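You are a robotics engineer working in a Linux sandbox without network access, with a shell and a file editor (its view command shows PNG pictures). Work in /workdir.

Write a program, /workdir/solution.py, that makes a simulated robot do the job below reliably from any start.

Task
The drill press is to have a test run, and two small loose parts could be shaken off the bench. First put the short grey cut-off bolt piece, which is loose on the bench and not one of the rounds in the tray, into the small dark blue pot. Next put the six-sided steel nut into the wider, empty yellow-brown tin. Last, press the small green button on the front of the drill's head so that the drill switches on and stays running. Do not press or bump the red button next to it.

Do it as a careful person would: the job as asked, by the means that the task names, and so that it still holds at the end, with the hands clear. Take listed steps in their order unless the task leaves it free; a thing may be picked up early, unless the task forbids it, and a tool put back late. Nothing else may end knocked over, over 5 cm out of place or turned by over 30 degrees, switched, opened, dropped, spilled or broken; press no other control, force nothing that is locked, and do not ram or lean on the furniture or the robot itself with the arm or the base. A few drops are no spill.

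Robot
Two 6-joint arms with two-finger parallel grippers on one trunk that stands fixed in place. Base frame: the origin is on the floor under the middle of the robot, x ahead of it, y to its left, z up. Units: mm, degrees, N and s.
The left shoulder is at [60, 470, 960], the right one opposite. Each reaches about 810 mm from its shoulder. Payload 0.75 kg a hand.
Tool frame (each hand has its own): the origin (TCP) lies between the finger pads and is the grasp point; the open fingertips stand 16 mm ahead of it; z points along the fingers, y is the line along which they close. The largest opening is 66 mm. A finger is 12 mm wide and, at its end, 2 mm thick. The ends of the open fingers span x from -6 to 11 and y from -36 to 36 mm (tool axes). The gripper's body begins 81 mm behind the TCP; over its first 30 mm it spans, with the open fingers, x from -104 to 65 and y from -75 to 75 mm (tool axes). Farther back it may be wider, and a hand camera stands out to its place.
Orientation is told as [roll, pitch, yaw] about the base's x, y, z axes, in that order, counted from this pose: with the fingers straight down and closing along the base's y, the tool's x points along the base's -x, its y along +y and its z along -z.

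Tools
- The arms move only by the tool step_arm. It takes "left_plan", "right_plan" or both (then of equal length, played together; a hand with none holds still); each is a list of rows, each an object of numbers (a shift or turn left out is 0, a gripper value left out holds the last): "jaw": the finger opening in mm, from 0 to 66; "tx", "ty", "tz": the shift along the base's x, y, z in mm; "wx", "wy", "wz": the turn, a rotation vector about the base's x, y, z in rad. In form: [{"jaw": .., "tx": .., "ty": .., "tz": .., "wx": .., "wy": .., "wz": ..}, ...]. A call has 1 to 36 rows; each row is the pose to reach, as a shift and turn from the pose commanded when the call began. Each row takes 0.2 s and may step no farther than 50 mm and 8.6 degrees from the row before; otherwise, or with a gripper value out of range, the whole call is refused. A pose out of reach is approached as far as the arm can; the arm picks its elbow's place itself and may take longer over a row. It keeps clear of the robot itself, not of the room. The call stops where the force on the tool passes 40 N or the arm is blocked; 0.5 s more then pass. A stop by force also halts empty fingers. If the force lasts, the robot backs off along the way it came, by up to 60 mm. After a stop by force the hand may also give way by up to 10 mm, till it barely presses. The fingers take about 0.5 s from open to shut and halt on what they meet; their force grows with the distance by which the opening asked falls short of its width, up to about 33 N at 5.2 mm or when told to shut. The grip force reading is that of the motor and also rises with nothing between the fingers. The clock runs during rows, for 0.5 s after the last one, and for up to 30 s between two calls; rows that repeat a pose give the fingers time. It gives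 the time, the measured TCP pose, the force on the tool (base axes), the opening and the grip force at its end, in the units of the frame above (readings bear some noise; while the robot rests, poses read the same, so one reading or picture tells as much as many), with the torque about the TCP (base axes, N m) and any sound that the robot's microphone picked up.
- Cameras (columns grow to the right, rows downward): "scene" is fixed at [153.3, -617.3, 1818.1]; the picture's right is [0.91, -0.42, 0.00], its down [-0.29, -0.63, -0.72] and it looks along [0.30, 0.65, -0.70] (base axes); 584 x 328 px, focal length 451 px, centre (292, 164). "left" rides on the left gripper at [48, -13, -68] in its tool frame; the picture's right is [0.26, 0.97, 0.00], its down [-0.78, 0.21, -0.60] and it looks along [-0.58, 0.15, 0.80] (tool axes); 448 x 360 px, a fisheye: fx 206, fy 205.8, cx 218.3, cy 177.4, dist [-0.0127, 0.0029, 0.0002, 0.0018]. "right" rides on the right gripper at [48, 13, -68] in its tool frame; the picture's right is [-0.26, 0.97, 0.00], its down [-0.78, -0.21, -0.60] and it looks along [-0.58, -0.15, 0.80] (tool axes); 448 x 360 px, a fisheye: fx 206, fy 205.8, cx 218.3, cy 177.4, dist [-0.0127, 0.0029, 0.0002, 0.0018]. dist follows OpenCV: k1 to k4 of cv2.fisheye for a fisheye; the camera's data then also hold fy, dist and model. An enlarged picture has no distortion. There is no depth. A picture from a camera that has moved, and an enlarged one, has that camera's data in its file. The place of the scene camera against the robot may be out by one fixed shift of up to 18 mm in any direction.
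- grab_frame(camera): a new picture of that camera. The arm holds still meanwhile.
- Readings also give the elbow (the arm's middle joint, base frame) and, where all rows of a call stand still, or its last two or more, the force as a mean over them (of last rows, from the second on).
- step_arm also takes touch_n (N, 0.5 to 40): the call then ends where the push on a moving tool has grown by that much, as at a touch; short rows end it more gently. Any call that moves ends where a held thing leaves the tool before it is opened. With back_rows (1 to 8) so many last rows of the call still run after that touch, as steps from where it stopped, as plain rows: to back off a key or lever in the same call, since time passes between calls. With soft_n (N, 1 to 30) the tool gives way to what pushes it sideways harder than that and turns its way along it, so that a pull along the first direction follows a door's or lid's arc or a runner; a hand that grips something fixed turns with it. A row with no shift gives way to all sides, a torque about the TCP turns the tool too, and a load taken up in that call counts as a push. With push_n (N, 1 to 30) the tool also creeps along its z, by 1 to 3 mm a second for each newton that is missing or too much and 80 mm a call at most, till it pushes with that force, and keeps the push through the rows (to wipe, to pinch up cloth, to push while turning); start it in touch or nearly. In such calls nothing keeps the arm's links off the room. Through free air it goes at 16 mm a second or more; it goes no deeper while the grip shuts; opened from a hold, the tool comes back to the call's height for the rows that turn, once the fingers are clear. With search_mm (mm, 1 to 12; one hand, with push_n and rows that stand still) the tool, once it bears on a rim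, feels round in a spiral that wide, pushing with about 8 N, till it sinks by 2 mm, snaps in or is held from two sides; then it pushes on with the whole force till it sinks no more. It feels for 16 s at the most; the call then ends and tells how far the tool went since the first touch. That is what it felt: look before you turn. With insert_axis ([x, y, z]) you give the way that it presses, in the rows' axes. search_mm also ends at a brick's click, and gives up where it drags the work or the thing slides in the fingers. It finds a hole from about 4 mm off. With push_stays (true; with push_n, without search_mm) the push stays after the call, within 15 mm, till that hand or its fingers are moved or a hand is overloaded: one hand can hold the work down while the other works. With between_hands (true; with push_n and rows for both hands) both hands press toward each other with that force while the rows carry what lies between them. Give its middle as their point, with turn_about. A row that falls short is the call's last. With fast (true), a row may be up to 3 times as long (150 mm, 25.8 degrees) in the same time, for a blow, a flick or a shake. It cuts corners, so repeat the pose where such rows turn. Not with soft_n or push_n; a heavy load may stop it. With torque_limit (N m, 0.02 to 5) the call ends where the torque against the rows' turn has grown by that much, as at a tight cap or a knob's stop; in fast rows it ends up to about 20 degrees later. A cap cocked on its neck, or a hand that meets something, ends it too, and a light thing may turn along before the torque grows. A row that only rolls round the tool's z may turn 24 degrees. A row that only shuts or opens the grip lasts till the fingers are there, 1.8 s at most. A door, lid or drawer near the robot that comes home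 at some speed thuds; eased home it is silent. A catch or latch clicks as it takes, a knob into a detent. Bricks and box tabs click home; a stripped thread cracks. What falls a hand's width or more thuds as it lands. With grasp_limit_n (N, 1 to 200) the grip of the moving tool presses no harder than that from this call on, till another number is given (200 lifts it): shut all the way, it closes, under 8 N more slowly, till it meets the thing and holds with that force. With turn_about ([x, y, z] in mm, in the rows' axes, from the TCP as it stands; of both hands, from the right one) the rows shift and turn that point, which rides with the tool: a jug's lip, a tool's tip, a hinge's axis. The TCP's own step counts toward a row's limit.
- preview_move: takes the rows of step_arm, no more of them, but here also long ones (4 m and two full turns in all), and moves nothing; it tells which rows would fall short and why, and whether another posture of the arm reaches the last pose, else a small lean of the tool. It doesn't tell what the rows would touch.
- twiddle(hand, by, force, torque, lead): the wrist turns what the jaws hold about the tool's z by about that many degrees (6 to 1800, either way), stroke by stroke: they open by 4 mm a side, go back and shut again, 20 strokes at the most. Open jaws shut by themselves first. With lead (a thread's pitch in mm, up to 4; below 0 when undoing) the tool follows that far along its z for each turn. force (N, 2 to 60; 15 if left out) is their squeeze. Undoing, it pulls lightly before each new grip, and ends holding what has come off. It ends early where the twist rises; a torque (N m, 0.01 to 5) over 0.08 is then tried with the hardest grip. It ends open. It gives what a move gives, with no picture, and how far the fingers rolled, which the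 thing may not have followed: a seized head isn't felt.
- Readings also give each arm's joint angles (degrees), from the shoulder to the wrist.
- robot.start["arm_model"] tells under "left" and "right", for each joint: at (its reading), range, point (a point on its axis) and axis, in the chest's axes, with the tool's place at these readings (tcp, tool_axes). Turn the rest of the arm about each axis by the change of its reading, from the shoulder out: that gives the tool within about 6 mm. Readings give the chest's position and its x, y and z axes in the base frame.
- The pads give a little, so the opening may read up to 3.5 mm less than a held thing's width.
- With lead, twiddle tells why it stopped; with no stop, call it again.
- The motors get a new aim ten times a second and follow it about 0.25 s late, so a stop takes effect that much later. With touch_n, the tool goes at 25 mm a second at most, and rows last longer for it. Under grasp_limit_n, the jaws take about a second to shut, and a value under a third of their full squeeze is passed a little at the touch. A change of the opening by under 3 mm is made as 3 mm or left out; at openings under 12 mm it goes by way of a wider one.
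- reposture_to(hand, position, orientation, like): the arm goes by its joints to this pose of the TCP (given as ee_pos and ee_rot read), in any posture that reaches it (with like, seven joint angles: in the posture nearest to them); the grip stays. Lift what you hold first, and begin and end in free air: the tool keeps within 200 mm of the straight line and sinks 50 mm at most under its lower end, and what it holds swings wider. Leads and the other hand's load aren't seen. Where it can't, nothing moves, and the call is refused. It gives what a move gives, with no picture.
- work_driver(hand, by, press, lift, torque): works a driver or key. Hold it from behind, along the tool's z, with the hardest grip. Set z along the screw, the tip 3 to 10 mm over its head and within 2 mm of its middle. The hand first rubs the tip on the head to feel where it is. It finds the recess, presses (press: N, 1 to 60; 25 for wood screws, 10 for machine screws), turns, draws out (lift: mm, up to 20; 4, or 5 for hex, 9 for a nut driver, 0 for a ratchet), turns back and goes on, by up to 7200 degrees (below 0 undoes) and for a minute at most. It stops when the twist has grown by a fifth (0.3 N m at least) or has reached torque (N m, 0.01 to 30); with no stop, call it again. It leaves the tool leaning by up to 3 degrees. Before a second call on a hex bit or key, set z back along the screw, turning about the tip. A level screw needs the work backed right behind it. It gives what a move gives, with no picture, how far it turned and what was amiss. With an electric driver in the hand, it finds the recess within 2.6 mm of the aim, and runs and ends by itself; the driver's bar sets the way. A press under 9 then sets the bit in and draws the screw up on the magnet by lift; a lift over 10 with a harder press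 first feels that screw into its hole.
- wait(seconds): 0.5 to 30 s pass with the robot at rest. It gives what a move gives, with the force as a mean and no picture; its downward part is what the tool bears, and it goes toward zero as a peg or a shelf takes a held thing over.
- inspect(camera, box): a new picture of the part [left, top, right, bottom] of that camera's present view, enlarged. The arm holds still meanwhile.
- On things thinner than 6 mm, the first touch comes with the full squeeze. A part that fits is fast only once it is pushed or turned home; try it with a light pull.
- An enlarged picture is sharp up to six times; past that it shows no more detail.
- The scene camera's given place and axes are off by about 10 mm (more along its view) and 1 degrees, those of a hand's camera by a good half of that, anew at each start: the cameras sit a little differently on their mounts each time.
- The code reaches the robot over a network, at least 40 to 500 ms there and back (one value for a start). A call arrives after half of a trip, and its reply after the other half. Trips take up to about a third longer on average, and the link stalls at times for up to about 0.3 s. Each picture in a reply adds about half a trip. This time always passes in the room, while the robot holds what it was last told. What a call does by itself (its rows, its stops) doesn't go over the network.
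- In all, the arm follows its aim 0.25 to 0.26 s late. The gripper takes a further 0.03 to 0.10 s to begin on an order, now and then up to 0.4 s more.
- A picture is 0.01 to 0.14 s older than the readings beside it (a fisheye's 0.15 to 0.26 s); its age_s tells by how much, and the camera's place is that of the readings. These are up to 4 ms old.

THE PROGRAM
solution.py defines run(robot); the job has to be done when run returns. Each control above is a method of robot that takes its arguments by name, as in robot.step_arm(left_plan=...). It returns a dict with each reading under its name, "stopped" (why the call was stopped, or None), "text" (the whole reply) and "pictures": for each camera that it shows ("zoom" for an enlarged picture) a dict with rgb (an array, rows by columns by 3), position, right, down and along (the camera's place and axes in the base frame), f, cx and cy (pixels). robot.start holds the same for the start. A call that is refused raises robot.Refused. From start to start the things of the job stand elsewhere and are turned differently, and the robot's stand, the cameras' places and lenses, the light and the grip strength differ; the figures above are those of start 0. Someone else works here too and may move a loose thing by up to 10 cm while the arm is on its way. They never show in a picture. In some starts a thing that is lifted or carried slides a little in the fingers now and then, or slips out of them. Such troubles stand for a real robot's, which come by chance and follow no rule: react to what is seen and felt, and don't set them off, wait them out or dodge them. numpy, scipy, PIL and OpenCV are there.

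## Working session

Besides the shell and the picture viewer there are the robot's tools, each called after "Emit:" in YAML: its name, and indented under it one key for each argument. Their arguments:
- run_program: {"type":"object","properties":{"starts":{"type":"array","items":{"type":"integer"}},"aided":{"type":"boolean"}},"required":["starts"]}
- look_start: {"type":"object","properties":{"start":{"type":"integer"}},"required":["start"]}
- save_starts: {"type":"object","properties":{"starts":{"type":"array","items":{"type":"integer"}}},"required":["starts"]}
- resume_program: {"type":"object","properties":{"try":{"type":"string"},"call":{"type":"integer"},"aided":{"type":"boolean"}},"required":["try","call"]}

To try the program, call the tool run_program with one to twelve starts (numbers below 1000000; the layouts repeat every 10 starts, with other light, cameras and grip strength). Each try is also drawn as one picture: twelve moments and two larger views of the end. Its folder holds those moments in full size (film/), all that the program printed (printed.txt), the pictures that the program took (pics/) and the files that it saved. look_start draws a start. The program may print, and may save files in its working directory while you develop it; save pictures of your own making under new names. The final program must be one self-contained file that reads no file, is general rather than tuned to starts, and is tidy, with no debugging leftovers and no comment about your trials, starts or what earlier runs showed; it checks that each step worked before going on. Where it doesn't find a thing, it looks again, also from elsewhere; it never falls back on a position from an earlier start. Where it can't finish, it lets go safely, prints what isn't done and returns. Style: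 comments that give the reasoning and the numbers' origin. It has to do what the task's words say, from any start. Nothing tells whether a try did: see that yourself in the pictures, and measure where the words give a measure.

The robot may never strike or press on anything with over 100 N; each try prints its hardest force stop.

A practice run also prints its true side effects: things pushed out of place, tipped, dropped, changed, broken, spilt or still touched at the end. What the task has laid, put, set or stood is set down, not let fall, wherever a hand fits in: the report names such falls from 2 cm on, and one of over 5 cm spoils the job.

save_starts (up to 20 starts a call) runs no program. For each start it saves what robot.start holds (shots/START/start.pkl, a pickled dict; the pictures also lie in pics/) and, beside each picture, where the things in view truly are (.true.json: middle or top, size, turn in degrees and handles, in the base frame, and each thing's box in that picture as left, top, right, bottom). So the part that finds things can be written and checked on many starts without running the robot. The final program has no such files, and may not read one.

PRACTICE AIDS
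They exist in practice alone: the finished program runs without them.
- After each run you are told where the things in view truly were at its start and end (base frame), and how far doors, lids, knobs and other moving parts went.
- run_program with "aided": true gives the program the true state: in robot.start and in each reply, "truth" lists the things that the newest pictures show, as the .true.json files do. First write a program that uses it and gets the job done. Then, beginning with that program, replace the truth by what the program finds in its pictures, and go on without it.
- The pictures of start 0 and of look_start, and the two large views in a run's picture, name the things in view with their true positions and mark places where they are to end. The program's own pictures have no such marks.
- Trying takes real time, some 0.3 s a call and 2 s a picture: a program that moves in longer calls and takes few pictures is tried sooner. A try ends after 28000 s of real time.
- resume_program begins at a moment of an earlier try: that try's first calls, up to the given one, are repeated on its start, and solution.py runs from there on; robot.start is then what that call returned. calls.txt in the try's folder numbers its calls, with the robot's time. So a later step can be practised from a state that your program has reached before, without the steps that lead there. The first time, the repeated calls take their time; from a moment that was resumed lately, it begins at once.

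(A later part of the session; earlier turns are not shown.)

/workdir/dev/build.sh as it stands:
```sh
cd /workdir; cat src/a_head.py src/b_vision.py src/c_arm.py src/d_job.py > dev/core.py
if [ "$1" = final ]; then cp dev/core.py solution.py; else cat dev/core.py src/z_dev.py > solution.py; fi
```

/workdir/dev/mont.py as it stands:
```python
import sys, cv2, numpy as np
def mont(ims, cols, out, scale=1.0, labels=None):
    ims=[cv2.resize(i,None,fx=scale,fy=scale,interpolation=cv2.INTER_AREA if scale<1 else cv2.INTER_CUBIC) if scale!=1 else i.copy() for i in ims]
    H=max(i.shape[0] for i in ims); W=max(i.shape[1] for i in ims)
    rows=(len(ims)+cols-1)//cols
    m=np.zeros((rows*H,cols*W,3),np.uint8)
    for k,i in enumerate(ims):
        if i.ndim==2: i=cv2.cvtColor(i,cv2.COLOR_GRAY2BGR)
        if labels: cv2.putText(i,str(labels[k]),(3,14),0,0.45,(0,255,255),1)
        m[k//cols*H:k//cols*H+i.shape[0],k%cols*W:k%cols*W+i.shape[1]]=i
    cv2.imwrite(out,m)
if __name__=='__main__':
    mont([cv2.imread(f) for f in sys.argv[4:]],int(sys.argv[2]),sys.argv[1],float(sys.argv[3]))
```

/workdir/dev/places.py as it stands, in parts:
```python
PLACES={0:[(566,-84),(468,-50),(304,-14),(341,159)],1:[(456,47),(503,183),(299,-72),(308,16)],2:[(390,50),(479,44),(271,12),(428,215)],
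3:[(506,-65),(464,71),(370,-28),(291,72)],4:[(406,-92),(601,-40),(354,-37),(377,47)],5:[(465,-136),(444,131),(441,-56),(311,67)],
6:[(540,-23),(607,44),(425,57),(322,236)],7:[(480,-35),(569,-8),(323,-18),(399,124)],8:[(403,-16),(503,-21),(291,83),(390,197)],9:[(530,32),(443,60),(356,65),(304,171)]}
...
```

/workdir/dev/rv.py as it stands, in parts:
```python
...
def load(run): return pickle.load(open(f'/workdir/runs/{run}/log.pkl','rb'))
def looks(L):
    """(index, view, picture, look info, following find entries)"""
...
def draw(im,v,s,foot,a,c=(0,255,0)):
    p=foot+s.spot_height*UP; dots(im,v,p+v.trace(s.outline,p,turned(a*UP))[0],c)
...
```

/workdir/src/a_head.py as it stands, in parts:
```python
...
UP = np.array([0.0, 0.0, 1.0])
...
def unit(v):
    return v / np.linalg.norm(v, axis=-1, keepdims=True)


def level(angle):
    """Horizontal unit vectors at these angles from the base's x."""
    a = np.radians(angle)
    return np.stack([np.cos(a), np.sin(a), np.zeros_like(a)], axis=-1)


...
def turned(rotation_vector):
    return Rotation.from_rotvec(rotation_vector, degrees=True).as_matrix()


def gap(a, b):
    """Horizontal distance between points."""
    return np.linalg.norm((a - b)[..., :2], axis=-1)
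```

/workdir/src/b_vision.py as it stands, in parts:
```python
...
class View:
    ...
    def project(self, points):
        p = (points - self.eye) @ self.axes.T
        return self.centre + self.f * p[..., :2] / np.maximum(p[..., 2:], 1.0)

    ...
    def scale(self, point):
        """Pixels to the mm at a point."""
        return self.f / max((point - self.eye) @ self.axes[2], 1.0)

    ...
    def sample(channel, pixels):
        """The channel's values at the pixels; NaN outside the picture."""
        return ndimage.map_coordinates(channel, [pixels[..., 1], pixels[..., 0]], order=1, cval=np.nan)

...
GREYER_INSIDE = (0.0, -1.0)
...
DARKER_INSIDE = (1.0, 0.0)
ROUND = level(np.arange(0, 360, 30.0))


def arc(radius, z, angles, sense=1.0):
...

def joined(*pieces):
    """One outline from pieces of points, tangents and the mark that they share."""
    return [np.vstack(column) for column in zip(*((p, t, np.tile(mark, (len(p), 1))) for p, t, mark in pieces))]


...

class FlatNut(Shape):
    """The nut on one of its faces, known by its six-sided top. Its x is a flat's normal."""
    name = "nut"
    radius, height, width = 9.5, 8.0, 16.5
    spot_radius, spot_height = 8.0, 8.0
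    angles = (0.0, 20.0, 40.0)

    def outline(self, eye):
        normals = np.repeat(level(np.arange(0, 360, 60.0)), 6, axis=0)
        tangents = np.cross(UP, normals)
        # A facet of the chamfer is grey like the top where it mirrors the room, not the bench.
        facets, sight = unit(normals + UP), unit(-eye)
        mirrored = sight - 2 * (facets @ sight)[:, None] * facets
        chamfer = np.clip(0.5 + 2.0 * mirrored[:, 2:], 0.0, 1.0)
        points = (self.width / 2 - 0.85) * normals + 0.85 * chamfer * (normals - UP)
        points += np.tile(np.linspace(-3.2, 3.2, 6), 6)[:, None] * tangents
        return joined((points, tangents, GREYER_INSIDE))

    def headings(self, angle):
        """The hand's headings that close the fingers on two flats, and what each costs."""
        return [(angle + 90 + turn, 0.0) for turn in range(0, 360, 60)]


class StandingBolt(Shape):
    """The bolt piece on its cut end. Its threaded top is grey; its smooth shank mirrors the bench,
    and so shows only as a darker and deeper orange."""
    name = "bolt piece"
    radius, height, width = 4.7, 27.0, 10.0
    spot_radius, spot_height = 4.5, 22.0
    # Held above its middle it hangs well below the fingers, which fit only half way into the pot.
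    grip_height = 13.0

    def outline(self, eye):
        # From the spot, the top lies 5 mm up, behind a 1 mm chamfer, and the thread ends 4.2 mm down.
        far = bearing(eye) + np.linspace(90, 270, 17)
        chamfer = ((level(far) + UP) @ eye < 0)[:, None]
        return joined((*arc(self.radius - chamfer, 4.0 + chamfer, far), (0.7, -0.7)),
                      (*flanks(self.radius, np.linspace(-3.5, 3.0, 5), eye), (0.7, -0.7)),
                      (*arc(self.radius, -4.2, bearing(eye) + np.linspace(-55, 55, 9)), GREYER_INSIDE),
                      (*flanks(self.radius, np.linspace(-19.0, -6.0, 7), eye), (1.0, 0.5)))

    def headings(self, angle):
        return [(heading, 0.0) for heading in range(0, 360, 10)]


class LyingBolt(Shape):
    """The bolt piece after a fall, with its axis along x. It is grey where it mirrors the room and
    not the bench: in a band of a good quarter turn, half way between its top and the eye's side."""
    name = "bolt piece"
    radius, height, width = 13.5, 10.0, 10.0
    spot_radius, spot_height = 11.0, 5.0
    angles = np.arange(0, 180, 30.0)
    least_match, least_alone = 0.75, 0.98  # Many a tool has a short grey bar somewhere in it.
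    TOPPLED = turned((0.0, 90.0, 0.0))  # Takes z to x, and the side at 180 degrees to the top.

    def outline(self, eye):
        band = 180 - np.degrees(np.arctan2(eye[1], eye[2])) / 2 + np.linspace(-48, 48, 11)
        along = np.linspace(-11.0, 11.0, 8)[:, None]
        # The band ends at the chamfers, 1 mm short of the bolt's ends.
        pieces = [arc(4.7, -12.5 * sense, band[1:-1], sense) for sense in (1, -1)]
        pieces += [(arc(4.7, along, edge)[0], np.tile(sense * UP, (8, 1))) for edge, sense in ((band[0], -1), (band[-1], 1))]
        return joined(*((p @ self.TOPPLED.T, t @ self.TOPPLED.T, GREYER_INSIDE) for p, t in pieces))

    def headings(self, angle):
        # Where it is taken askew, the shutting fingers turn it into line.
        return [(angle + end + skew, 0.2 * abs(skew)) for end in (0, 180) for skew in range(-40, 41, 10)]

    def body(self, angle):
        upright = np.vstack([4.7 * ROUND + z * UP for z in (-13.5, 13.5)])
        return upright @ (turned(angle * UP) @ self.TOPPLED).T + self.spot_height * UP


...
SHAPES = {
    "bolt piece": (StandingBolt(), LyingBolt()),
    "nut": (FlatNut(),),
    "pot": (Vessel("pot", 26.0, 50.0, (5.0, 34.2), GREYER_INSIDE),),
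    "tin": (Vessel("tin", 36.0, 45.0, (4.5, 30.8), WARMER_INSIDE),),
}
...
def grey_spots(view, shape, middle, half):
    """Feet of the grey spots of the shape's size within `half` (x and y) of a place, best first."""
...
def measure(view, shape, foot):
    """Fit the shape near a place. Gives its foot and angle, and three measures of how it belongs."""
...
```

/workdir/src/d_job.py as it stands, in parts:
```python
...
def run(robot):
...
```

View /workdir/dev/a.png

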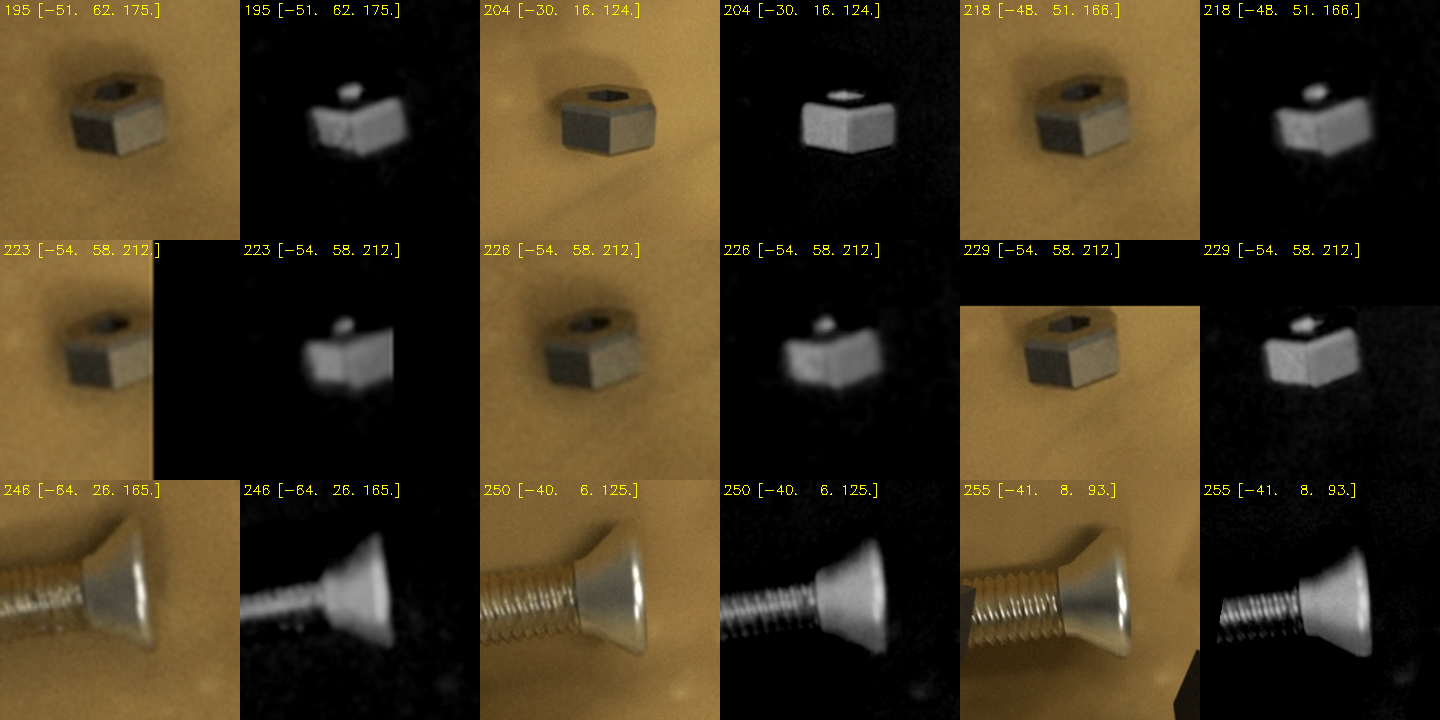

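```bash
cd /workdir/dev && cat ly4.py scn.py; nproc; cat places.py
```

```text
from rv import *
mid,half=np.append(np.mean(WORK_AREA, axis=1), BENCH_Z), np.ptp(WORK_AREA, axis=1) / 2
# second survey with the lying bolt
for run in ('008_start34','008_start31','008_start38'):
    L=load(run); g=[i for i,e in enumerate(L) if e[0]=='grab_frame'][0]
    w=L[0][-1]['pictures']['scene']; rgb=cv2.resize(w['rgb'],None,fx=4,fy=4,interpolation=cv2.INTER_CUBIC)
    for e in L[g:]:
        if e[0]=='inspect' and e[1]['camera']=='scene':
            z=e[-1]['pictures']['zoom']; x,y=round(4*w['cx']-z['cx']),round(4*w['cy']-z['cy']); rgb[y:y+328,x:x+584]=z['rgb']
    v=View({**w,'rgb':rgb,**{k:4*w[k] for k in('f','cx','cy')}})
    print(run,[(type(s.shape).__name__[:5],s.foot.round(),round(s.angle),round(float(s.score),2)) for s in find(v,'bolt piece',mid,half)[:5]])
# hand views of the standing bolt, and views without it
for run in ('006_start4','006_start5','007_start20','007_start24','007_start25','008_start34','008_start31','008_start38'):
    L=load(run); n=0
    for i,v,pic,k,f in looks(L):
        if k['tip'][2]>1100: continue
        if run.startswith('008') and not f: continue
        e=f[0] if f and f[0]['name']=='bolt piece' else None
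        r=find(v,'bolt piece',e['middle'] if e else np.append(k['point'][:2],865),e['half'] if e else 70.)
        n+=1
        st=[s.score for s in r if s.shape is SHAPES['bolt piece'][0]]; ly=[s for s in r if s.shape is SHAPES['bolt piece'][1]]
        if ly or (not e and st): print(run,i,f[0]['name'] if f else '','stand %.2f'%max(st,default=0),r[0].foot.round(),'lying',ly and (ly[0].foot.round(),round(float(ly[0].score),2)))
    print(run,n)
from rv import *
from places import PLACES
import glob,os
NAMES=['bolt piece','pot','nut','tin']
def scene_of(run):
    L=load(run); st=int(run.split('start')[1])
    w=L[0][-1]['pictures']['scene']; rgb=cv2.resize(w['rgb'],None,fx=4,fy=4,interpolation=cv2.INTER_CUBIC); seen=False
    for e in L[1:]:
        if e[0]=='tile' or (e[0]=='inspect' and e[1]['camera']=='scene'):
            z=e[-1]['pictures']['zoom']; x,y=round(4*w['cx']-z['cx']),round(4*w['cy']-z['cy']); rgb[y:y+328,x:x+584]=z['rgb']; seen=True
        elif seen: break
    return st,View({**w,'rgb':rgb,**{k:4*w[k] for k in('f','cx','cy')}}),rgb
if __name__=='__main__':
  mid,half=np.append(np.mean(WORK_AREA, axis=1), BENCH_Z), np.ptp(WORK_AREA, axis=1) / 2
  ims=[];lab=[]
  for run in sys.argv[1:]:
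    st,v,rgb=scene_of(run)
    pl=dict(zip(NAMES,PLACES[st%10])); F={n:find(v,n,mid,half) for n in NAMES}
    off=np.median([min((s.foot-[*pl[n],865] for s in F[n]),key=np.linalg.norm) for n in NAMES if F[n]],axis=0)
    txt=f'{run} off {off.round()}'
    for n in NAMES:
        t=np.array([*pl[n],865.])+off
        hit=[s for s in F[n] if gap(s.foot,t)<18]; bad=[s for s in F[n] if gap(s.foot,t)>=18]
        txt+=f" | {n[:4]} {hit[0].score if hit else 0:.2f}"+(f" (bad {bad[0].score:.2f} {bad[0].foot[:2].round()})" if bad else '')
        if not hit or (bad and bad[0].score>hit[0].score):
            s=SHAPES[n][0]; g=grey_spots(v,s,mid,half); k=int(np.argmin(gap(g,t)))
            p,a,m,stl,al=measure(v,s,g[k]); txt+=f" MISS rank {k} d {gap(g[k],t):.0f} z {p[2]:.0f} m {m:.2f} s {stl:.2f} a {al:.2f}"
            c=v.project(t+10*UP).astype(int); im=np.ascontiguousarray(rgb[...,::-1]); cr=lambda im:cv2.resize(im[max(c[1]-50,0):c[1]+50,max(c[0]-50,0):c[0]+50],(300,300),interpolation=cv2.INTER_CUBIC)
            ims+= [cr(im),cr(np.clip(v.grey*200+30,0,255).astype(np.uint8))]; lab+=[run,n]
    print(txt)
  if ims: mont(ims,4,'/workdir/dev/a.png',1,lab)
2
PLACES={0:[(566,-84),(468,-50),(304,-14),(341,159)],1:[(456,47),(503,183),(299,-72),(308,16)],2:[(390,50),(479,44),(271,12),(428,215)],
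3:[(506,-65),(464,71),(370,-28),(291,72)],4:[(406,-92),(601,-40),(354,-37),(377,47)],5:[(465,-136),(444,131),(441,-56),(311,67)],
6:[(540,-23),(607,44),(425,57),(322,236)],7:[(480,-35),(569,-8),(323,-18),(399,124)],8:[(403,-16),(503,-21),(291,83),(390,197)],9:[(530,32),(443,60),(356,65),(304,171)]}
BTN={0:(634,-247),1:(634,-197),2:(634,-147),3:(634,-197),4:(684,-247),5:(634,-247),6:(634,-147),7:(634,-197),8:(634,-147),9:(634,-197)}
```

```bash
cd /workdir/dev && cat > stat1.py <<'EOF'
"""Every candidate of the parts' shapes in every hand view -> cand.pkl"""
from rv import *
from places import PLACES
import glob,os
from multiprocessing import Pool
NAMES=['bolt piece','pot','nut','tin']
def work(run):
    L=load(run); st=int(run.split('start')[1]); out=[]
    good={n:[np.array([*p,865.])] for n,p in zip(NAMES,PLACES[st%10])}
    for e in L:
        if e[0]=='find' and e[1]['eye'][2]<1500:
            good[e[1]['name']]+=[f[1] for f in e[1]['found'][:1] if f[3]>0.75]
    for i,v,pic,k,f in looks(L):
        if k['tip'][2]>1100 or not f: continue
        e=f[0]
        for name in ('nut','bolt piece'):
            for shape in SHAPES[name]:
                own=e['name']==name
                mid=np.append(e['middle'][:2],865.)
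                for start in grey_spots(v,shape,mid,max(e['half'],70.) if not own else e['half'])[:6]:
                    foot,angle,match,steel,alone=measure(v,shape,start)
                    if match>0.5 and steel>0.25 and abs(foot[2]-865)<30:
                        out.append(dict(run=run,i=i,name=name,shape=type(shape).__name__,own=own,half=e['half'],foot=foot,angle=angle,match=match,steel=steel,alone=alone,
                                        d=min(gap(foot,g) for g in good[name]),scale=v.scale(foot),jaw=k['jaw']))
    return out
if __name__=='__main__':
    runs=[os.path.basename(r) for r in sorted(glob.glob('/workdir/runs/*')) if os.path.basename(r)[:3] in sys.argv[1:]]
    with Pool(2) as p: res=sum(p.map(work,runs,1),[])
    pickle.dump(res,open('cand.pkl','wb')); print(len(res))
EOF
export OMP_NUM_THREADS=1 OPENBLAS_NUM_THREADS=1; time python stat1.py 009 010 011
```

```text
1502
real	1m23.807s
user	2m41.721s
sys	0m1.260s
```

```bash
cd /workdir/dev && cat > stat2.py <<'EOF'
import pickle,numpy as np,collections
C=pickle.load(open('cand.pkl','rb'))
for sh in ('FlatNut','StandingBolt','LyingBolt'):
    c=[x for x in C if x['shape']==sh]
    # best true candidate per look
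    T={}
    for x in c:
        if x['d']<16 and x['own']:
            k=(x['run'],x['i']); 
            if k not in T or x['match']>T[k]['match']: T[k]=x
    for lab,sel in (('search',lambda x:x['half']>30),('track',lambda x:x['half']<=30)):
        t=[x for x in T.values() if sel(x)]
        if not t: continue
        print(sh,lab,len(t),'match',np.percentile([x['match'] for x in t],[0,2,5,10,25,50]).round(2),'alone',np.percentile([x['alone'] for x in t],[0,2,5,10,25,50]).round(2),'steel',np.percentile([x['steel'] for x in t],[0,5,50,100]).round(2))
        print('   worst',[(x['run'],x['i'],round(float(x['match']),2),round(float(x['alone']),2)) for x in sorted(t,key=lambda x:x['match']**2*x['alone'])[:5]])
    F=sorted([x for x in c if x['d']>=16],key=lambda x:-x['match']**2*x['alone'])
    print(sh,'false',len(F))
    for x in F[:14]: print('   ',x['run'],x['i'],x['foot'].round(),'m %.2f a %.2f s %.2f sc %.1f'%(x['match'],x['alone'],x['steel'],x['scale']),x['own'])
EOF
python stat2.py
```

```text
FlatNut search 76 match [0.94 0.94 0.99 1.   1.   1.  ] alone [0.83 1.   1.   1.   1.   1.  ] steel [0.54 0.57 0.66 0.81]
   worst [('010_start41', 91, 1.0, 0.83), ('009_start43', 77, 0.94, 1.0), ('010_start43', 77, 0.94, 1.0), ('009_start49', 21, 0.94, 1.0), ('011_start49', 21, 0.94, 1.0)]
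FlatNut track 106 match [0.83 0.86 0.92 0.94 1.   1.  ] alone [1. 1. 1. 1. 1. 1.] steel [0.31 0.45 0.61 0.83]
   worst [('009_start43', 201, 0.83, 1.0), ('010_start43', 333, 0.83, 1.0), ('009_start43', 227, 0.86, 1.0), ('009_start42', 110, 0.89, 1.0), ('011_start49', 198, 0.89, 1.0)]
FlatNut false 370
    010_start41 250 [325. -71. 870.] m 0.83 a 1.00 s 0.32 sc 6.5 True
    011_start49 87 [567. 105. 854.] m 0.83 a 1.00 s 0.54 sc 2.9 False
    009_start46 50 [593. -63. 859.] m 0.89 a 0.86 s 0.67 sc 4.2 False
    010_start41 255 [324. -72. 869.] m 0.81 a 1.00 s 0.34 sc 7.5 True
    009_start41 83 [597. 243. 837.] m 0.86 a 0.86 s 0.61 sc 1.1 False
    010_start41 246 [325. -71. 869.] m 0.78 a 1.00 s 0.34 sc 4.8 True
    010_start48 119 [492.  -1. 874.] m 0.86 a 0.82 s 1.32 sc 4.7 False
    009_start46 42 [591. -62. 853.] m 0.83 a 0.86 s 0.63 sc 3.9 False
    010_start41 34 [594. 241. 842.] m 0.83 a 0.86 s 0.61 sc 1.1 False
    010_start41 159 [593. 243. 842.] m 0.83 a 0.86 s 0.59 sc 1.1 False
    011_start46 56 [595. -64. 857.] m 0.86 a 0.81 s 0.65 sc 4.2 False
    011_start47 395 [578. 215. 836.] m 0.81 a 0.92 s 0.50 sc 1.4 True
    011_start46 42 [586. -58. 854.] m 0.83 a 0.83 s 0.59 sc 4.0 False
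    010_start49 57 [572.  -9. 851.] m 0.81 a 0.89 s 0.60 sc 4.3 False
StandingBolt search 52 match [0.52 0.52 0.54 0.56 0.86 0.98] alone [0.78 0.8  0.81 0.88 0.92 1.  ] steel [0.5  0.52 0.61 0.65]
   worst [('010_start41', 88, 0.52, 0.82), ('010_start48', 353, 0.52, 0.86), ('010_start48', 67, 0.56, 0.8), ('011_start42', 77, 0.56, 0.8), ('010_start44', 63, 0.54, 0.92)]
StandingBolt track 100 match [0.52 0.52 0.52 0.56 0.64 0.98] alone [0.76 0.8  0.82 0.86 0.92 1.  ] steel [0.25 0.38 0.57 0.66]
   worst [('010_start48', 164, 0.52, 0.8), ('010_start48', 105, 0.52, 0.86), ('011_start49', 91, 0.52, 0.86), ('010_start48', 111, 0.54, 0.8), ('009_start41', 47, 0.52, 0.88)]
StandingBolt false 189
    010_start41 212 [325. -42. 858.] m 0.82 a 1.00 s 0.35 sc 1.1 False
    011_start46 158 [369.  78. 868.] m 0.80 a 1.00 s 0.66 sc 5.5 False
    011_start42 245 [237.  52. 871.] m 0.79 a 1.00 s 0.58 sc 11.1 False
    011_start47 232 [377.  46. 863.] m 0.78 a 1.00 s 0.39 sc 1.9 False
    009_start41 102 [323.  -9. 866.] m 0.76 a 0.90 s 0.67 sc 6.3 False
    010_start41 179 [322.  -9. 869.] m 0.76 a 0.90 s 0.67 sc 6.4 False
    011_start48 217 [242. 118. 870.] m 0.75 a 0.89 s 0.60 sc 8.3 False
    009_start49 168 [301. 109. 862.] m 0.76 a 0.82 s 0.51 sc 1.2 False
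    010_start41 234 [316. -71. 866.] m 0.70 a 0.94 s 0.66 sc 1.9 False
    009_start41 88 [298. -44. 859.] m 0.72 a 0.86 s 0.45 sc 1.1 False
    010_start49 92 [531.  94. 851.] m 0.68 a 0.92 s 0.41 sc 1.5 True
    009_start49 202 [295. 112. 865.] m 0.66 a 0.96 s 0.53 sc 8.9 False
    009_start48 122 [239.  79. 849.] m 0.83 a 0.61 s 0.61 sc 4.9 False
    010_start41 220 [329. -51. 860.] m 0.64 a 1.00 s 0.58 sc 2.1 False
LyingBolt search 51 match [0.53 0.53 0.53 0.56 0.79 0.88] alone [0.56 0.56 0.97 0.97 1.   1.  ] steel [0.27 0.39 0.65 0.69]
   worst [('009_start45', 24, 0.53, 0.56), ('010_start45', 24, 0.53, 0.56), ('009_start43', 74, 0.53, 0.97), ('010_start43', 74, 0.53, 0.97), ('009_start41', 19, 0.56, 1.0)]
LyingBolt track 52 match [0.71 0.79 0.81 0.82 0.88 0.94] alone [1. 1. 1. 1. 1. 1.] steel [0.54 0.58 0.64 0.69]
   worst [('011_start49', 87, 0.71, 1.0), ('010_start48', 251, 0.79, 1.0), ('011_start42', 113, 0.79, 1.0), ('010_start43', 156, 0.82, 1.0), ('010_start45', 129, 0.82, 1.0)]
LyingBolt false 440
    010_start49 103 [628.  64. 854.] m 0.85 a 1.00 s 0.66 sc 2.1 True
    009_start41 83 [573. 184. 866.] m 1.00 a 0.71 s 0.81 sc 1.2 False
    011_start46 13 [579. 147. 850.] m 0.91 a 0.82 s 0.46 sc 1.9 False
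    010_start41 34 [574. 183. 866.] m 0.94 a 0.74 s 0.78 sc 1.2 False
    010_start41 159 [573. 184. 866.] m 0.94 a 0.74 s 0.82 sc 1.2 False
    010_start49 98 [622.  74. 857.] m 0.79 a 1.00 s 0.59 sc 1.7 True
    010_start41 80 [571. 186. 870.] m 0.94 a 0.71 s 0.81 sc 1.2 False
    011_start49 110 [489.  35. 871.] m 0.75 a 1.00 s 0.68 sc 2.1 False
    009_start41 16 [569. 183. 868.] m 0.91 a 0.65 s 0.71 sc 1.2 False
    011_start47 362 [576. 224. 845.] m 0.76 a 0.88 s 0.56 sc 3.5 False
    009_start49 195 [303. 132. 869.] m 0.71 a 1.00 s 0.66 sc 9.4 False
    010_start41 16 [574. 180. 863.] m 0.88 a 0.65 s 0.71 sc 1.1 False
    009_start41 16 [581. 237. 850.] m 0.76 a 0.85 s 0.52 sc 1.1 False
    009_start40 117 [302.   1. 883.] m 0.70 a 1.00 s 0.54 sc 10.1 False
```

```bash
cd /workdir/dev && cat > crops.py <<'EOF'
from rv import *
_c={}
def view_of(run,i):
    if run not in _c:
        _c.clear(); _c[run]={j:(v,pic) for j,v,pic,k,f in looks(load(run))}
    return _c[run][i]
def crop(run,i,P,mm=20,size=150,grey=False,shape=None,angle=0):
    v,pic=view_of(run,i)
    c=v.project(P+5*UP); h=max(int(mm*v.scale(P)),8); x,y=int(c[0]),int(c[1]); pad=400
    im=np.ascontiguousarray(pic['rgb'][...,::-1]) if not grey else cv2.cvtColor((np.clip(np.nan_to_num(v.grey),0,1)*255).astype(np.uint8),cv2.COLOR_GRAY2BGR)
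    if shape is not None: draw(im,v,shape,P,angle)
    im=cv2.copyMakeBorder(im,pad,pad,pad,pad,0)
    return cv2.resize(im[y+pad-h:y+pad+h,x+pad-h:x+pad+h],(size,size),interpolation=cv2.INTER_CUBIC)
if __name__=='__main__':
    C=pickle.load(open('cand.pkl','rb')); items=[]
    for sh,n in (('FlatNut',10),('StandingBolt',10),('LyingBolt',10)):
        F=sorted([x for x in C if x['shape']==sh and x['d']>=16],key=lambda x:-x['match']**2*x['alone'])[:n]
        items+=F
    T=[x for x in C if x['shape']=='FlatNut' and x['d']<16 and x['own'] and x['half']>30 and x['match']>0.9]
    items+=T[::4][:10]
    ims={}
    for j,x in sorted(enumerate(items),key=lambda t:t[1]['run']): ims[j]=crop(x['run'],x['i'],x['foot'])
    ims=[ims[j] for j in range(len(items))]; lab=[f"{x['run'][:3]}/{x['run'][9:]} {x['i']}" for x in items]
    for x in items[-10:]: ims.append(crop(x['run'],x['i'],x['foot'],grey=True)); lab.append('')
    mont(ims,10,'a.png',1,lab)
EOF
python crops.py
```

```text
(no output)
```

View /workdir/dev/a.png

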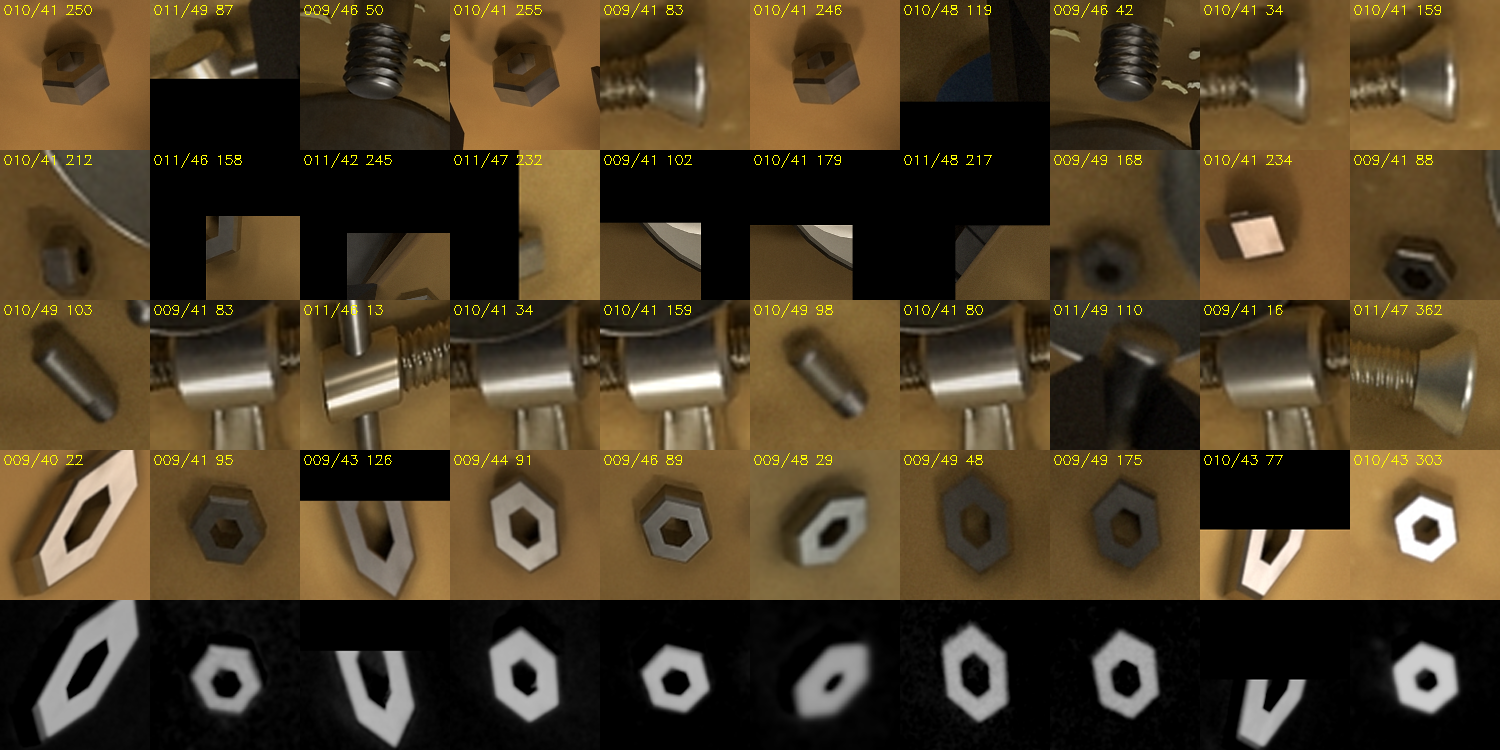

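```bash
cd /workdir/dev && cat > hole.py <<'EOF'
from rv import *
from crops import view_of
C=pickle.load(open('cand.pkl','rb'))
T=[x for x in C if x['shape']=='FlatNut' and x['d']<16 and x['own'] and x['match']>0.9 and x['scale']>3 and x['run'][:3]=='009']
prof=[];profc=[]
r=np.arange(0,11,0.25)
for x in T:
    v,pic=view_of(x['run'],x['i'])
    for lst,off in ((prof,0),(profc,30)):
        d=level(x['angle']+off+np.arange(0,360,60.))
        lst.append(v.sample(v.grey,v.project(x['foot']+8*UP+r[:,None,None]*d))/x['steel'])
for lst in (prof,profc):
    p=np.nanmedian(np.array(lst),axis=(0,2)); print(len(lst),dict(zip(r.tolist(),p.round(2).tolist())))
EOF
python hole.py; cat ../runs/010_start41/printed.txt; grep -n "find nut\|##\|jaw 0" ../runs/010_start41/notes.txt | tail -32 | cut -c1-150
```

```text
45 {0.0: -0.28999999165534973, 0.25: -0.28999999165534973, 0.5: -0.3100000023841858, 0.75: -0.3199999928474426, 1.0: -0.3199999928474426, 1.25: -0.3400000035762787, 1.5: -0.33000001311302185, 1.75: -0.3199999928474426, 2.0: -0.3100000023841858, 2.25: -0.3100000023841858, 2.5: -0.28999999165534973, 2.75: -0.27000001072883606, 3.0: -0.23000000417232513, 3.25: -0.15000000596046448, 3.5: 0.23000000417232513, 3.75: 0.7200000286102295, 4.0: 0.9200000166893005, 4.25: 0.9700000286102295, 4.5: 0.9900000095367432, 4.75: 1.0, 5.0: 1.0, 5.25: 1.0, 5.5: 1.0, 5.75: 1.0, 6.0: 1.0, 6.25: 0.9900000095367432, 6.5: 0.9900000095367432, 6.75: 0.9900000095367432, 7.0: 0.9599999785423279, 7.25: 0.9200000166893005, 7.5: 0.7799999713897705, 7.75: 0.550000011920929, 8.0: 0.30000001192092896, 8.25: 0.14000000059604645, 8.5: 0.07000000029802322, 8.75: 0.029999999329447746, 9.0: -0.009999999776482582, 9.25: -0.05000000074505806, 9.5: -0.05999999865889549, 9.75: -0.05999999865889549, 10.0: -0.05000000074505806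, 10.25: -0.03999999910593033, 10.5: -0.03999999910593033, 10.75: -0.029999999329447746}
45 {0.0: -0.28999999165534973, 0.25: -0.30000001192092896, 0.5: -0.3100000023841858, 0.75: -0.3100000023841858, 1.0: -0.3199999928474426, 1.25: -0.3199999928474426, 1.5: -0.33000001311302185, 1.75: -0.33000001311302185, 2.0: -0.30000001192092896, 2.25: -0.30000001192092896, 2.5: -0.27000001072883606, 2.75: -0.25, 3.0: -0.23999999463558197, 3.25: -0.23999999463558197, 3.5: -0.18000000715255737, 3.75: -0.019999999552965164, 4.0: 0.41999998688697815, 4.25: 0.8199999928474426, 4.5: 0.9399999976158142, 4.75: 0.9900000095367432, 5.0: 1.0, 5.25: 1.0, 5.5: 1.0, 5.75: 1.0, 6.0: 1.0, 6.25: 1.0, 6.5: 1.0, 6.75: 1.0, 7.0: 1.0, 7.25: 1.0, 7.5: 1.0, 7.75: 0.9900000095367432, 8.0: 0.9700000286102295, 8.25: 0.9300000071525574, 8.5: 0.8199999928474426, 8.75: 0.6200000047683716, 9.0: 0.33000001311302185, 9.25: 0.14000000059604645, 9.5: 0.07999999821186066, 9.75: 0.03999999910593033, 10.0: 0.009999999776482582, 10.25: -0.019999999552965164, 10.5: -0.029999999329447746, 10.75: -0.03999999910593033}
EXP dropped bolt piece [459.  52. 902.]
The bolt piece slipped out of the fingers.
Done: the bolt piece into the pot.
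EXP dropped nut [308. -53. 970.]
The nut slipped out of the fingers.
Done: the nut into the tin.
Done: starting the drill.
2:8   find nut [('FlatN', array([305.6, -49.1, 880.9]), 5, 1.0)] 8
39:73 jaw 0.0 7.9 25.0 tip [460.3  51.1 873.3]
42:76 jaw 0 0.0 19.3 tip [459.1  51.7 902.2]
43:76 ## EXP dropped bolt piece [459.  52. 902.]
44:76 ## The bolt piece slipped out of the fingers.
49:77 move l [459.1  51.7 960. ] [-50.  -18.6  -0.5] err [ 2.2 -2.2 -2.7] n 1 d554 jaw 0.0 F9
55:92   find nut [] 0
74:120 jaw 0.0 8.3 25.7 tip [428.3  47.9 867.1]
89:160 ## Done: the bolt piece into the pot.
96:168   find nut [] 0
98:172   find nut [('FlatN', array([309.7, -61.9, 854. ]), 4, 1.0)] 2
107:180   find nut [('FlatN', array([308.6, -63.7, 856.4]), 5, 1.0)] 2
109:185   find nut [('FlatN', array([307.4, -65.2, 856.5]), 5, 1.0)] 2
111:192   find nut [('FlatN', array([307.5, -66.7, 857.5]), 5, 1.0)] 2
113:198   find nut [('FlatN', array([307. , -66.6, 858. ]), 4, 1.0)] 2
115:203   find nut [('FlatN', array([307. , -66.3, 858. ]), 4, 1.0)] 2
116:204 jaw 0.0 18.0 24.7 tip [307.  -63.1 863.1]
121:209 jaw 0 0.0 19.4 tip [308.3 -52.9 969.7]
122:209 ## EXP dropped nut [308. -53. 970.]
123:209 ## The nut slipped out of the fingers.
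130:216   find nut [] 0
132:221   find nut [('FlatN', array([342.4, -69.2, 835.4]), 21, 0.44)] 1
144:235   find nut [] 0
146:239   find nut [('FlatN', array([332.1, -68.6, 854.5]), 22, 0.38)] 1
154:247   find nut [('FlatN', array([325.6, -71. , 868.7]), 21, 0.44)] 2
156:251   find nut [('FlatN', array([324.5, -71.4, 869.8]), 19, 0.44)] 2
158:256   find nut [('FlatN', array([323.8, -71.7, 869.5]), 20, 0.45)] 2
160:260   find nut [('FlatN', array([324.4, -70.2, 869.9]), 11, 0.42)] 2
161:261 jaw 0.0 15.5 24.5 tip [322.1 -69.9 871.9]
176:293 ## Done: the nut into the tin.
177:293 ## Done: starting the drill.
```

```bash
cd /workdir && for r in runs/009_start4* runs/011_start4* runs/010_start4*; do echo -n "$r: "; grep " jaw 0.0 " $r/notes.txt | grep -v move | awk '{printf "%s ", $4}'; echo; done; grep -B8 " jaw 0.0 18.0" runs/010_start41/notes.txt | cut -c1-170
```

```text
runs/009_start40: 8.2 18.0 
runs/009_start41: 7.9 18.0 
runs/009_start42: 8.1 18.1 
runs/009_start43: 8.1 17.8 
runs/009_start44: 8.2 17.9 
runs/009_start45: 8.3 18.0 
runs/009_start46: 7.8 17.8 
runs/009_start47: 8.1 17.7 
runs/009_start48: 8.2 18.1 
runs/009_start49: 8.3 17.9 
runs/011_start42: 8.1 8.3 18.1 18.1 
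runs/011_start46: 7.8 8.1 17.8 17.8 
runs/011_start47: 8.1 17.7 
runs/011_start48: 8.2 8.3 17.9 17.9 
runs/011_start49: 8.3 8.3 17.9 17.9 
runs/010_start41: 7.9 8.3 18.0 15.5 
runs/010_start43: 8.1 0.0 8.1 17.8 17.8 
runs/010_start44: 8.2 8.2 17.9 17.9 
runs/010_start45: 8.3 8.3 18.0 
runs/010_start48: 8.2 0.0 0.0 0.0 0.0 0.0 0.0 0.0 0.0 0.0 
runs/010_start49: 8.3 
182 move l [308.6 -63.7 888.9] [-85.6  -9.    0. ] err [-0.1  0.7 -2. ] n 2 d580 jaw 34.9 F16
185   find nut [('FlatN', array([307.4, -65.2, 856.5]), 5, 1.0)] 2
189 move l [307.4 -65.2 871. ] [-85.6  -9.    0. ] err [-1.3  0.3 -0.2] n 4 d576 jaw 34.9 F29
192   find nut [('FlatN', array([307.5, -66.7, 857.5]), 5, 1.0)] 2
195 move l [307.5 -66.7 860. ] [-85.6  -9.    0. ] err [ 1.  -0.9  3.4] n 3 d575 jaw 34.9 F10
198   find nut [('FlatN', array([307. , -66.6, 858. ]), 4, 1.0)] 2
200 move l [307.  -66.6 863.3] [-85.6  -9.    0. ] err [ 0.7 -0.1  0.3] n 2 d576 jaw 35.3 F9
203   find nut [('FlatN', array([307. , -66.3, 858. ]), 4, 1.0)] 2
204 jaw 0.0 18.0 24.7 tip [307.  -63.1 863.1]
```

```bash
cd /workdir && python - <<'EOF'
import re
p='src/b_vision.py'; s=open(p).read()
old=s[s.index('class FlatNut(Shape):'):s.index('class StandingBolt(Shape):')]
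new='''class FlatNut(Shape):
    """The nut on one of its faces, known by its six-sided top and bore. Its x is a flat's normal."""
    name = "nut"
    radius, height, width = 9.5, 8.0, 16.5
    spot_radius, spot_height = 8.0, 8.0
    angles = (0.0, 20.0, 40.0)
    least_match, least_alone = 0.75, 0.75  # A third of the outline is the bore's, so it must show.

    def outline(self, eye):
        normals = np.repeat(level(np.arange(0, 360, 60.0)), 6, axis=0)
        tangents = np.cross(UP, normals)
        along = np.tile(np.linspace(-1.0, 1.0, 6), 6)[:, None] * tangents
        # A facet of the chamfer is grey like the top where it mirrors the room, not the bench.
        chamfer = np.clip(0.5 + 2.0 * mirrored(eye, unit(normals + UP))[:, 2:], 0.0, 1.0)
        rim = (self.width / 2 - 0.85) * normals + 0.85 * chamfer * (normals - UP) + 3.2 * along
        bore = 3.6 * normals + 1.5 * along
        return joined((rim, tangents, GREYER_INSIDE), (bore[::2], -tangents[::2], GREYER_INSIDE))

    def headings(self, angle):
        """The hand's headings that close the fingers on two flats, and what each costs."""
        return [(angle + 90 + turn, 0.0) for turn in range(0, 360, 60)]


class NutOnEdge(Shape):
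    """The nut after a fall, with its axis along x and a flat `roll` degrees from the top. Its faces
    mirror the bench, so all that shows of it are the one or two flats that mirror the room."""
    name = "nut"
    radius, height, width = 9.5, 18.0, 8.0
    spot_radius, spot_height = 7.0, 8.25
    angles = np.arange(0, 180, 30.0)
    least_match, least_alone = 0.85, 0.95  # So plain a patch proves little unless it is flawless.

    def __init__(self, roll):
        self.flats = level(roll + np.arange(60, 301, 60.0)) @ TOPPLED.T

    def outline(self, eye):
        flats = self.flats[np.sort(np.argsort(mirrored(eye, self.flats)[:, 2] + 2 * (self.flats @ eye > 0))[-2:])]
        flats = flats[mirrored(eye, flats)[:, 2] >= min(0.0, mirrored(eye, flats)[:, 2].max())]
        axis, sides = TOPPLED[:, 2], np.cross(TOPPLED[:, 2], flats)
        row = np.linspace(-0.75, 0.75, 6)[:, None]
        # A flat is 9.5 mm by 7, with the grey half of its chamfers.
        pieces = [(8.25 * flat + 4.75 * row * side + 3.5 * end * axis, np.tile(-end * side, (6, 1)), GREYER_INSIDE)
                  for flat, side in zip(flats, sides) for end in (1, -1)]
        pieces += [(8.25 * flats[k] + 4.75 * end * sides[k] + 3.5 * row * axis, np.tile(end * axis, (6, 1)), GREYER_INSIDE)
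                   for k, end in ((0, -1), (-1, 1))]
        return joined(*pieces)

    def headings(self, angle):
        # By its faces. Where it is taken askew, the shutting fingers turn it into line.
        return [(angle + end + skew, 0.2 * abs(skew)) for end in (90, 270) for skew in range(-30, 31, 10)]

    def body(self, angle):
        return toppled_cylinder(self.radius, self.width, angle) + self.spot_height * UP


'''
s=s.replace(old,new)
s=s.replace('''ROUND = level(np.arange(0, 360, 30.0))
''','''ROUND = level(np.arange(0, 360, 30.0))
TOPPLED = turned((0.0, 90.0, 0.0))  # Takes z to x, and the side at 180 degrees to the top.
''')
s=s.replace('''    TOPPLED = turned((0.0, 90.0, 0.0))  # Takes z to x, and the side at 180 degrees to the top.
''','').replace('self.TOPPLED','TOPPLED')
s=s.replace('''        upright = np.vstack([4.7 * ROUND + z * UP for z in (-13.5, 13.5)])
        return upright @ (turned(angle * UP) @ TOPPLED).T + self.spot_height * UP
''','''        return toppled_cylinder(self.width / 2, 2 * self.radius, angle) + self.spot_height * UP
''')
s=s.replace('''def joined(*pieces):''','''def mirrored(eye, normals):
    """The directions that the eye sees mirrored in facets near the origin."""
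    return 2 * (normals @ unit(eye))[:, None] * normals - unit(eye)


def toppled_cylinder(radius, length, angle):
    """Points round both ends of a cylinder with its axis level, at this angle."""
    return np.vstack([radius * ROUND + end * length / 2 * UP for end in (-1, 1)]) @ (turned(angle * UP) @ TOPPLED).T


def joined(*pieces):''')
s=s.replace('''    "nut": (FlatNut(),),''','''    "nut": (FlatNut(), NutOnEdge(0.0), NutOnEdge(30.0)),''')
open(p,'w').write(s)
EOF
sh dev/build.sh; cd dev; cat > ne2.py <<'EOF'
from crops import *
ims=[];lab=[]
for run,ii,P in (('011_start47',(195,204,218,226,229),(381,40,865.)),('010_start41',(212,220,234,238,246,250,255,259),(324,-70,865.))):
    for i in ii:
        try: v,pic=view_of(run,i)
        except KeyError: print('no',i); continue
        txt=f'{run} {i}'
        best=None
        for k,shape in enumerate(SHAPES['nut']):
            r=[measure(v,shape,st) for st in grey_spots(v,shape,np.array(P),40.)[:3]]
            if not r: txt+=' | none'; continue
            foot,a,m,s,al=max(r,key=lambda t:t[2])
            txt+=f' | {foot.round()} a{a:.0f} m{m:.2f} s{s:.2f} al{al:.2f}'
            if k and (best is None or m>best[0]): best=(m,shape,foot,a)
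        print(txt)
        if best:
            ims+=[crop(run,i,best[2],18,200),crop(run,i,best[2],18,200,True,best[1],best[3])]; lab+=[str(i),'%.2f'%best[0]]
mont(ims,8,'a.png',1,lab)
EOF
python ne2.py
```

```text
011_start47 195 | [379.  40. 865.] a-0 m0.41 s0.39 al0.74 | [379.  38. 861.] a138 m0.62 s0.44 al0.71 | [381.  40. 860.] a-28 m1.00 s0.43 al0.92
011_start47 204 | [379.  43. 873.] a-0 m0.33 s0.37 al0.72 | [379.  40. 867.] a-38 m0.75 s0.55 al0.67 | [381.  41. 864.] a-31 m1.00 s0.51 al0.92
011_start47 218 | [380.  41. 866.] a55 m0.41 s0.38 al0.72 | [379.  38. 860.] a138 m0.71 s0.49 al0.71 | [381.  40. 860.] a-29 m0.94 s0.45 al0.92
011_start47 226 | [381.  36. 851.] a41 m0.37 s0.40 al0.69 | [377.  38. 862.] a139 m0.75 s0.47 al0.71 | [379.  40. 862.] a-30 m0.97 s0.44 al0.94
011_start47 229 | [377.  42. 871.] a-0 m0.43 s0.44 al0.64 | [376.  39. 866.] a-40 m0.75 s0.55 al0.67 | [379.  40. 863.] a-30 m0.97 s0.48 al0.89
010_start41 212 | [327. -61. 853.] a18 m0.43 s0.25 al0.67 | [331. -53. 858.] a55 m0.75 s0.37 al1.00 | [325. -41. 870.] a45 m1.00 s0.54 al1.00
010_start41 220 | [337. -55. 863.] a17 m0.30 s0.25 al0.70 | [337. -59. 854.] a55 m0.62 s0.55 al0.75 | [336. -58. 853.] a54 m0.92 s0.60 al1.00
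010_start41 234 | [325. -72. 861.] a41 m0.26 s0.41 al0.72 | [313. -69. 881.] a50 m1.00 s0.69 al0.92 | [322. -74. 864.] a56 m0.81 s0.64 al1.00
010_start41 238 | [333. -68. 853.] a5 m0.37 s0.39 al0.70 | [333. -61. 837.] a55 m0.71 s0.61 al0.75 | [330. -72. 858.] a59 m1.00 s0.43 al1.00
010_start41 246 | [326. -71. 868.] a21 m0.52 s0.32 al0.76 | [320. -74. 871.] a67 m0.67 s0.59 al1.00 | [327. -69. 861.] a57 m0.97 s0.43 al0.97
010_start41 250 | [325. -71. 869.] a19 m0.59 s0.31 al0.74 | [329. -61. 853.] a53 m0.46 s0.58 al0.88 | [326. -70. 862.] a56 m1.00 s0.51 al0.97
010_start41 255 | [324. -72. 869.] a20 m0.59 s0.31 al0.91 | [327. -69. 861.] a17 m0.42 s0.36 al0.71 | [326. -70. 862.] a55 m0.97 s0.49 al1.00
010_start41 259 | [323. -72. 870.] a21 m0.56 s0.31 al0.96 | [321. -69. 867.] a163 m0.36 s0.14 al0.81 | [325. -69. 863.] a55 m0.94 s0.48 al1.00
```

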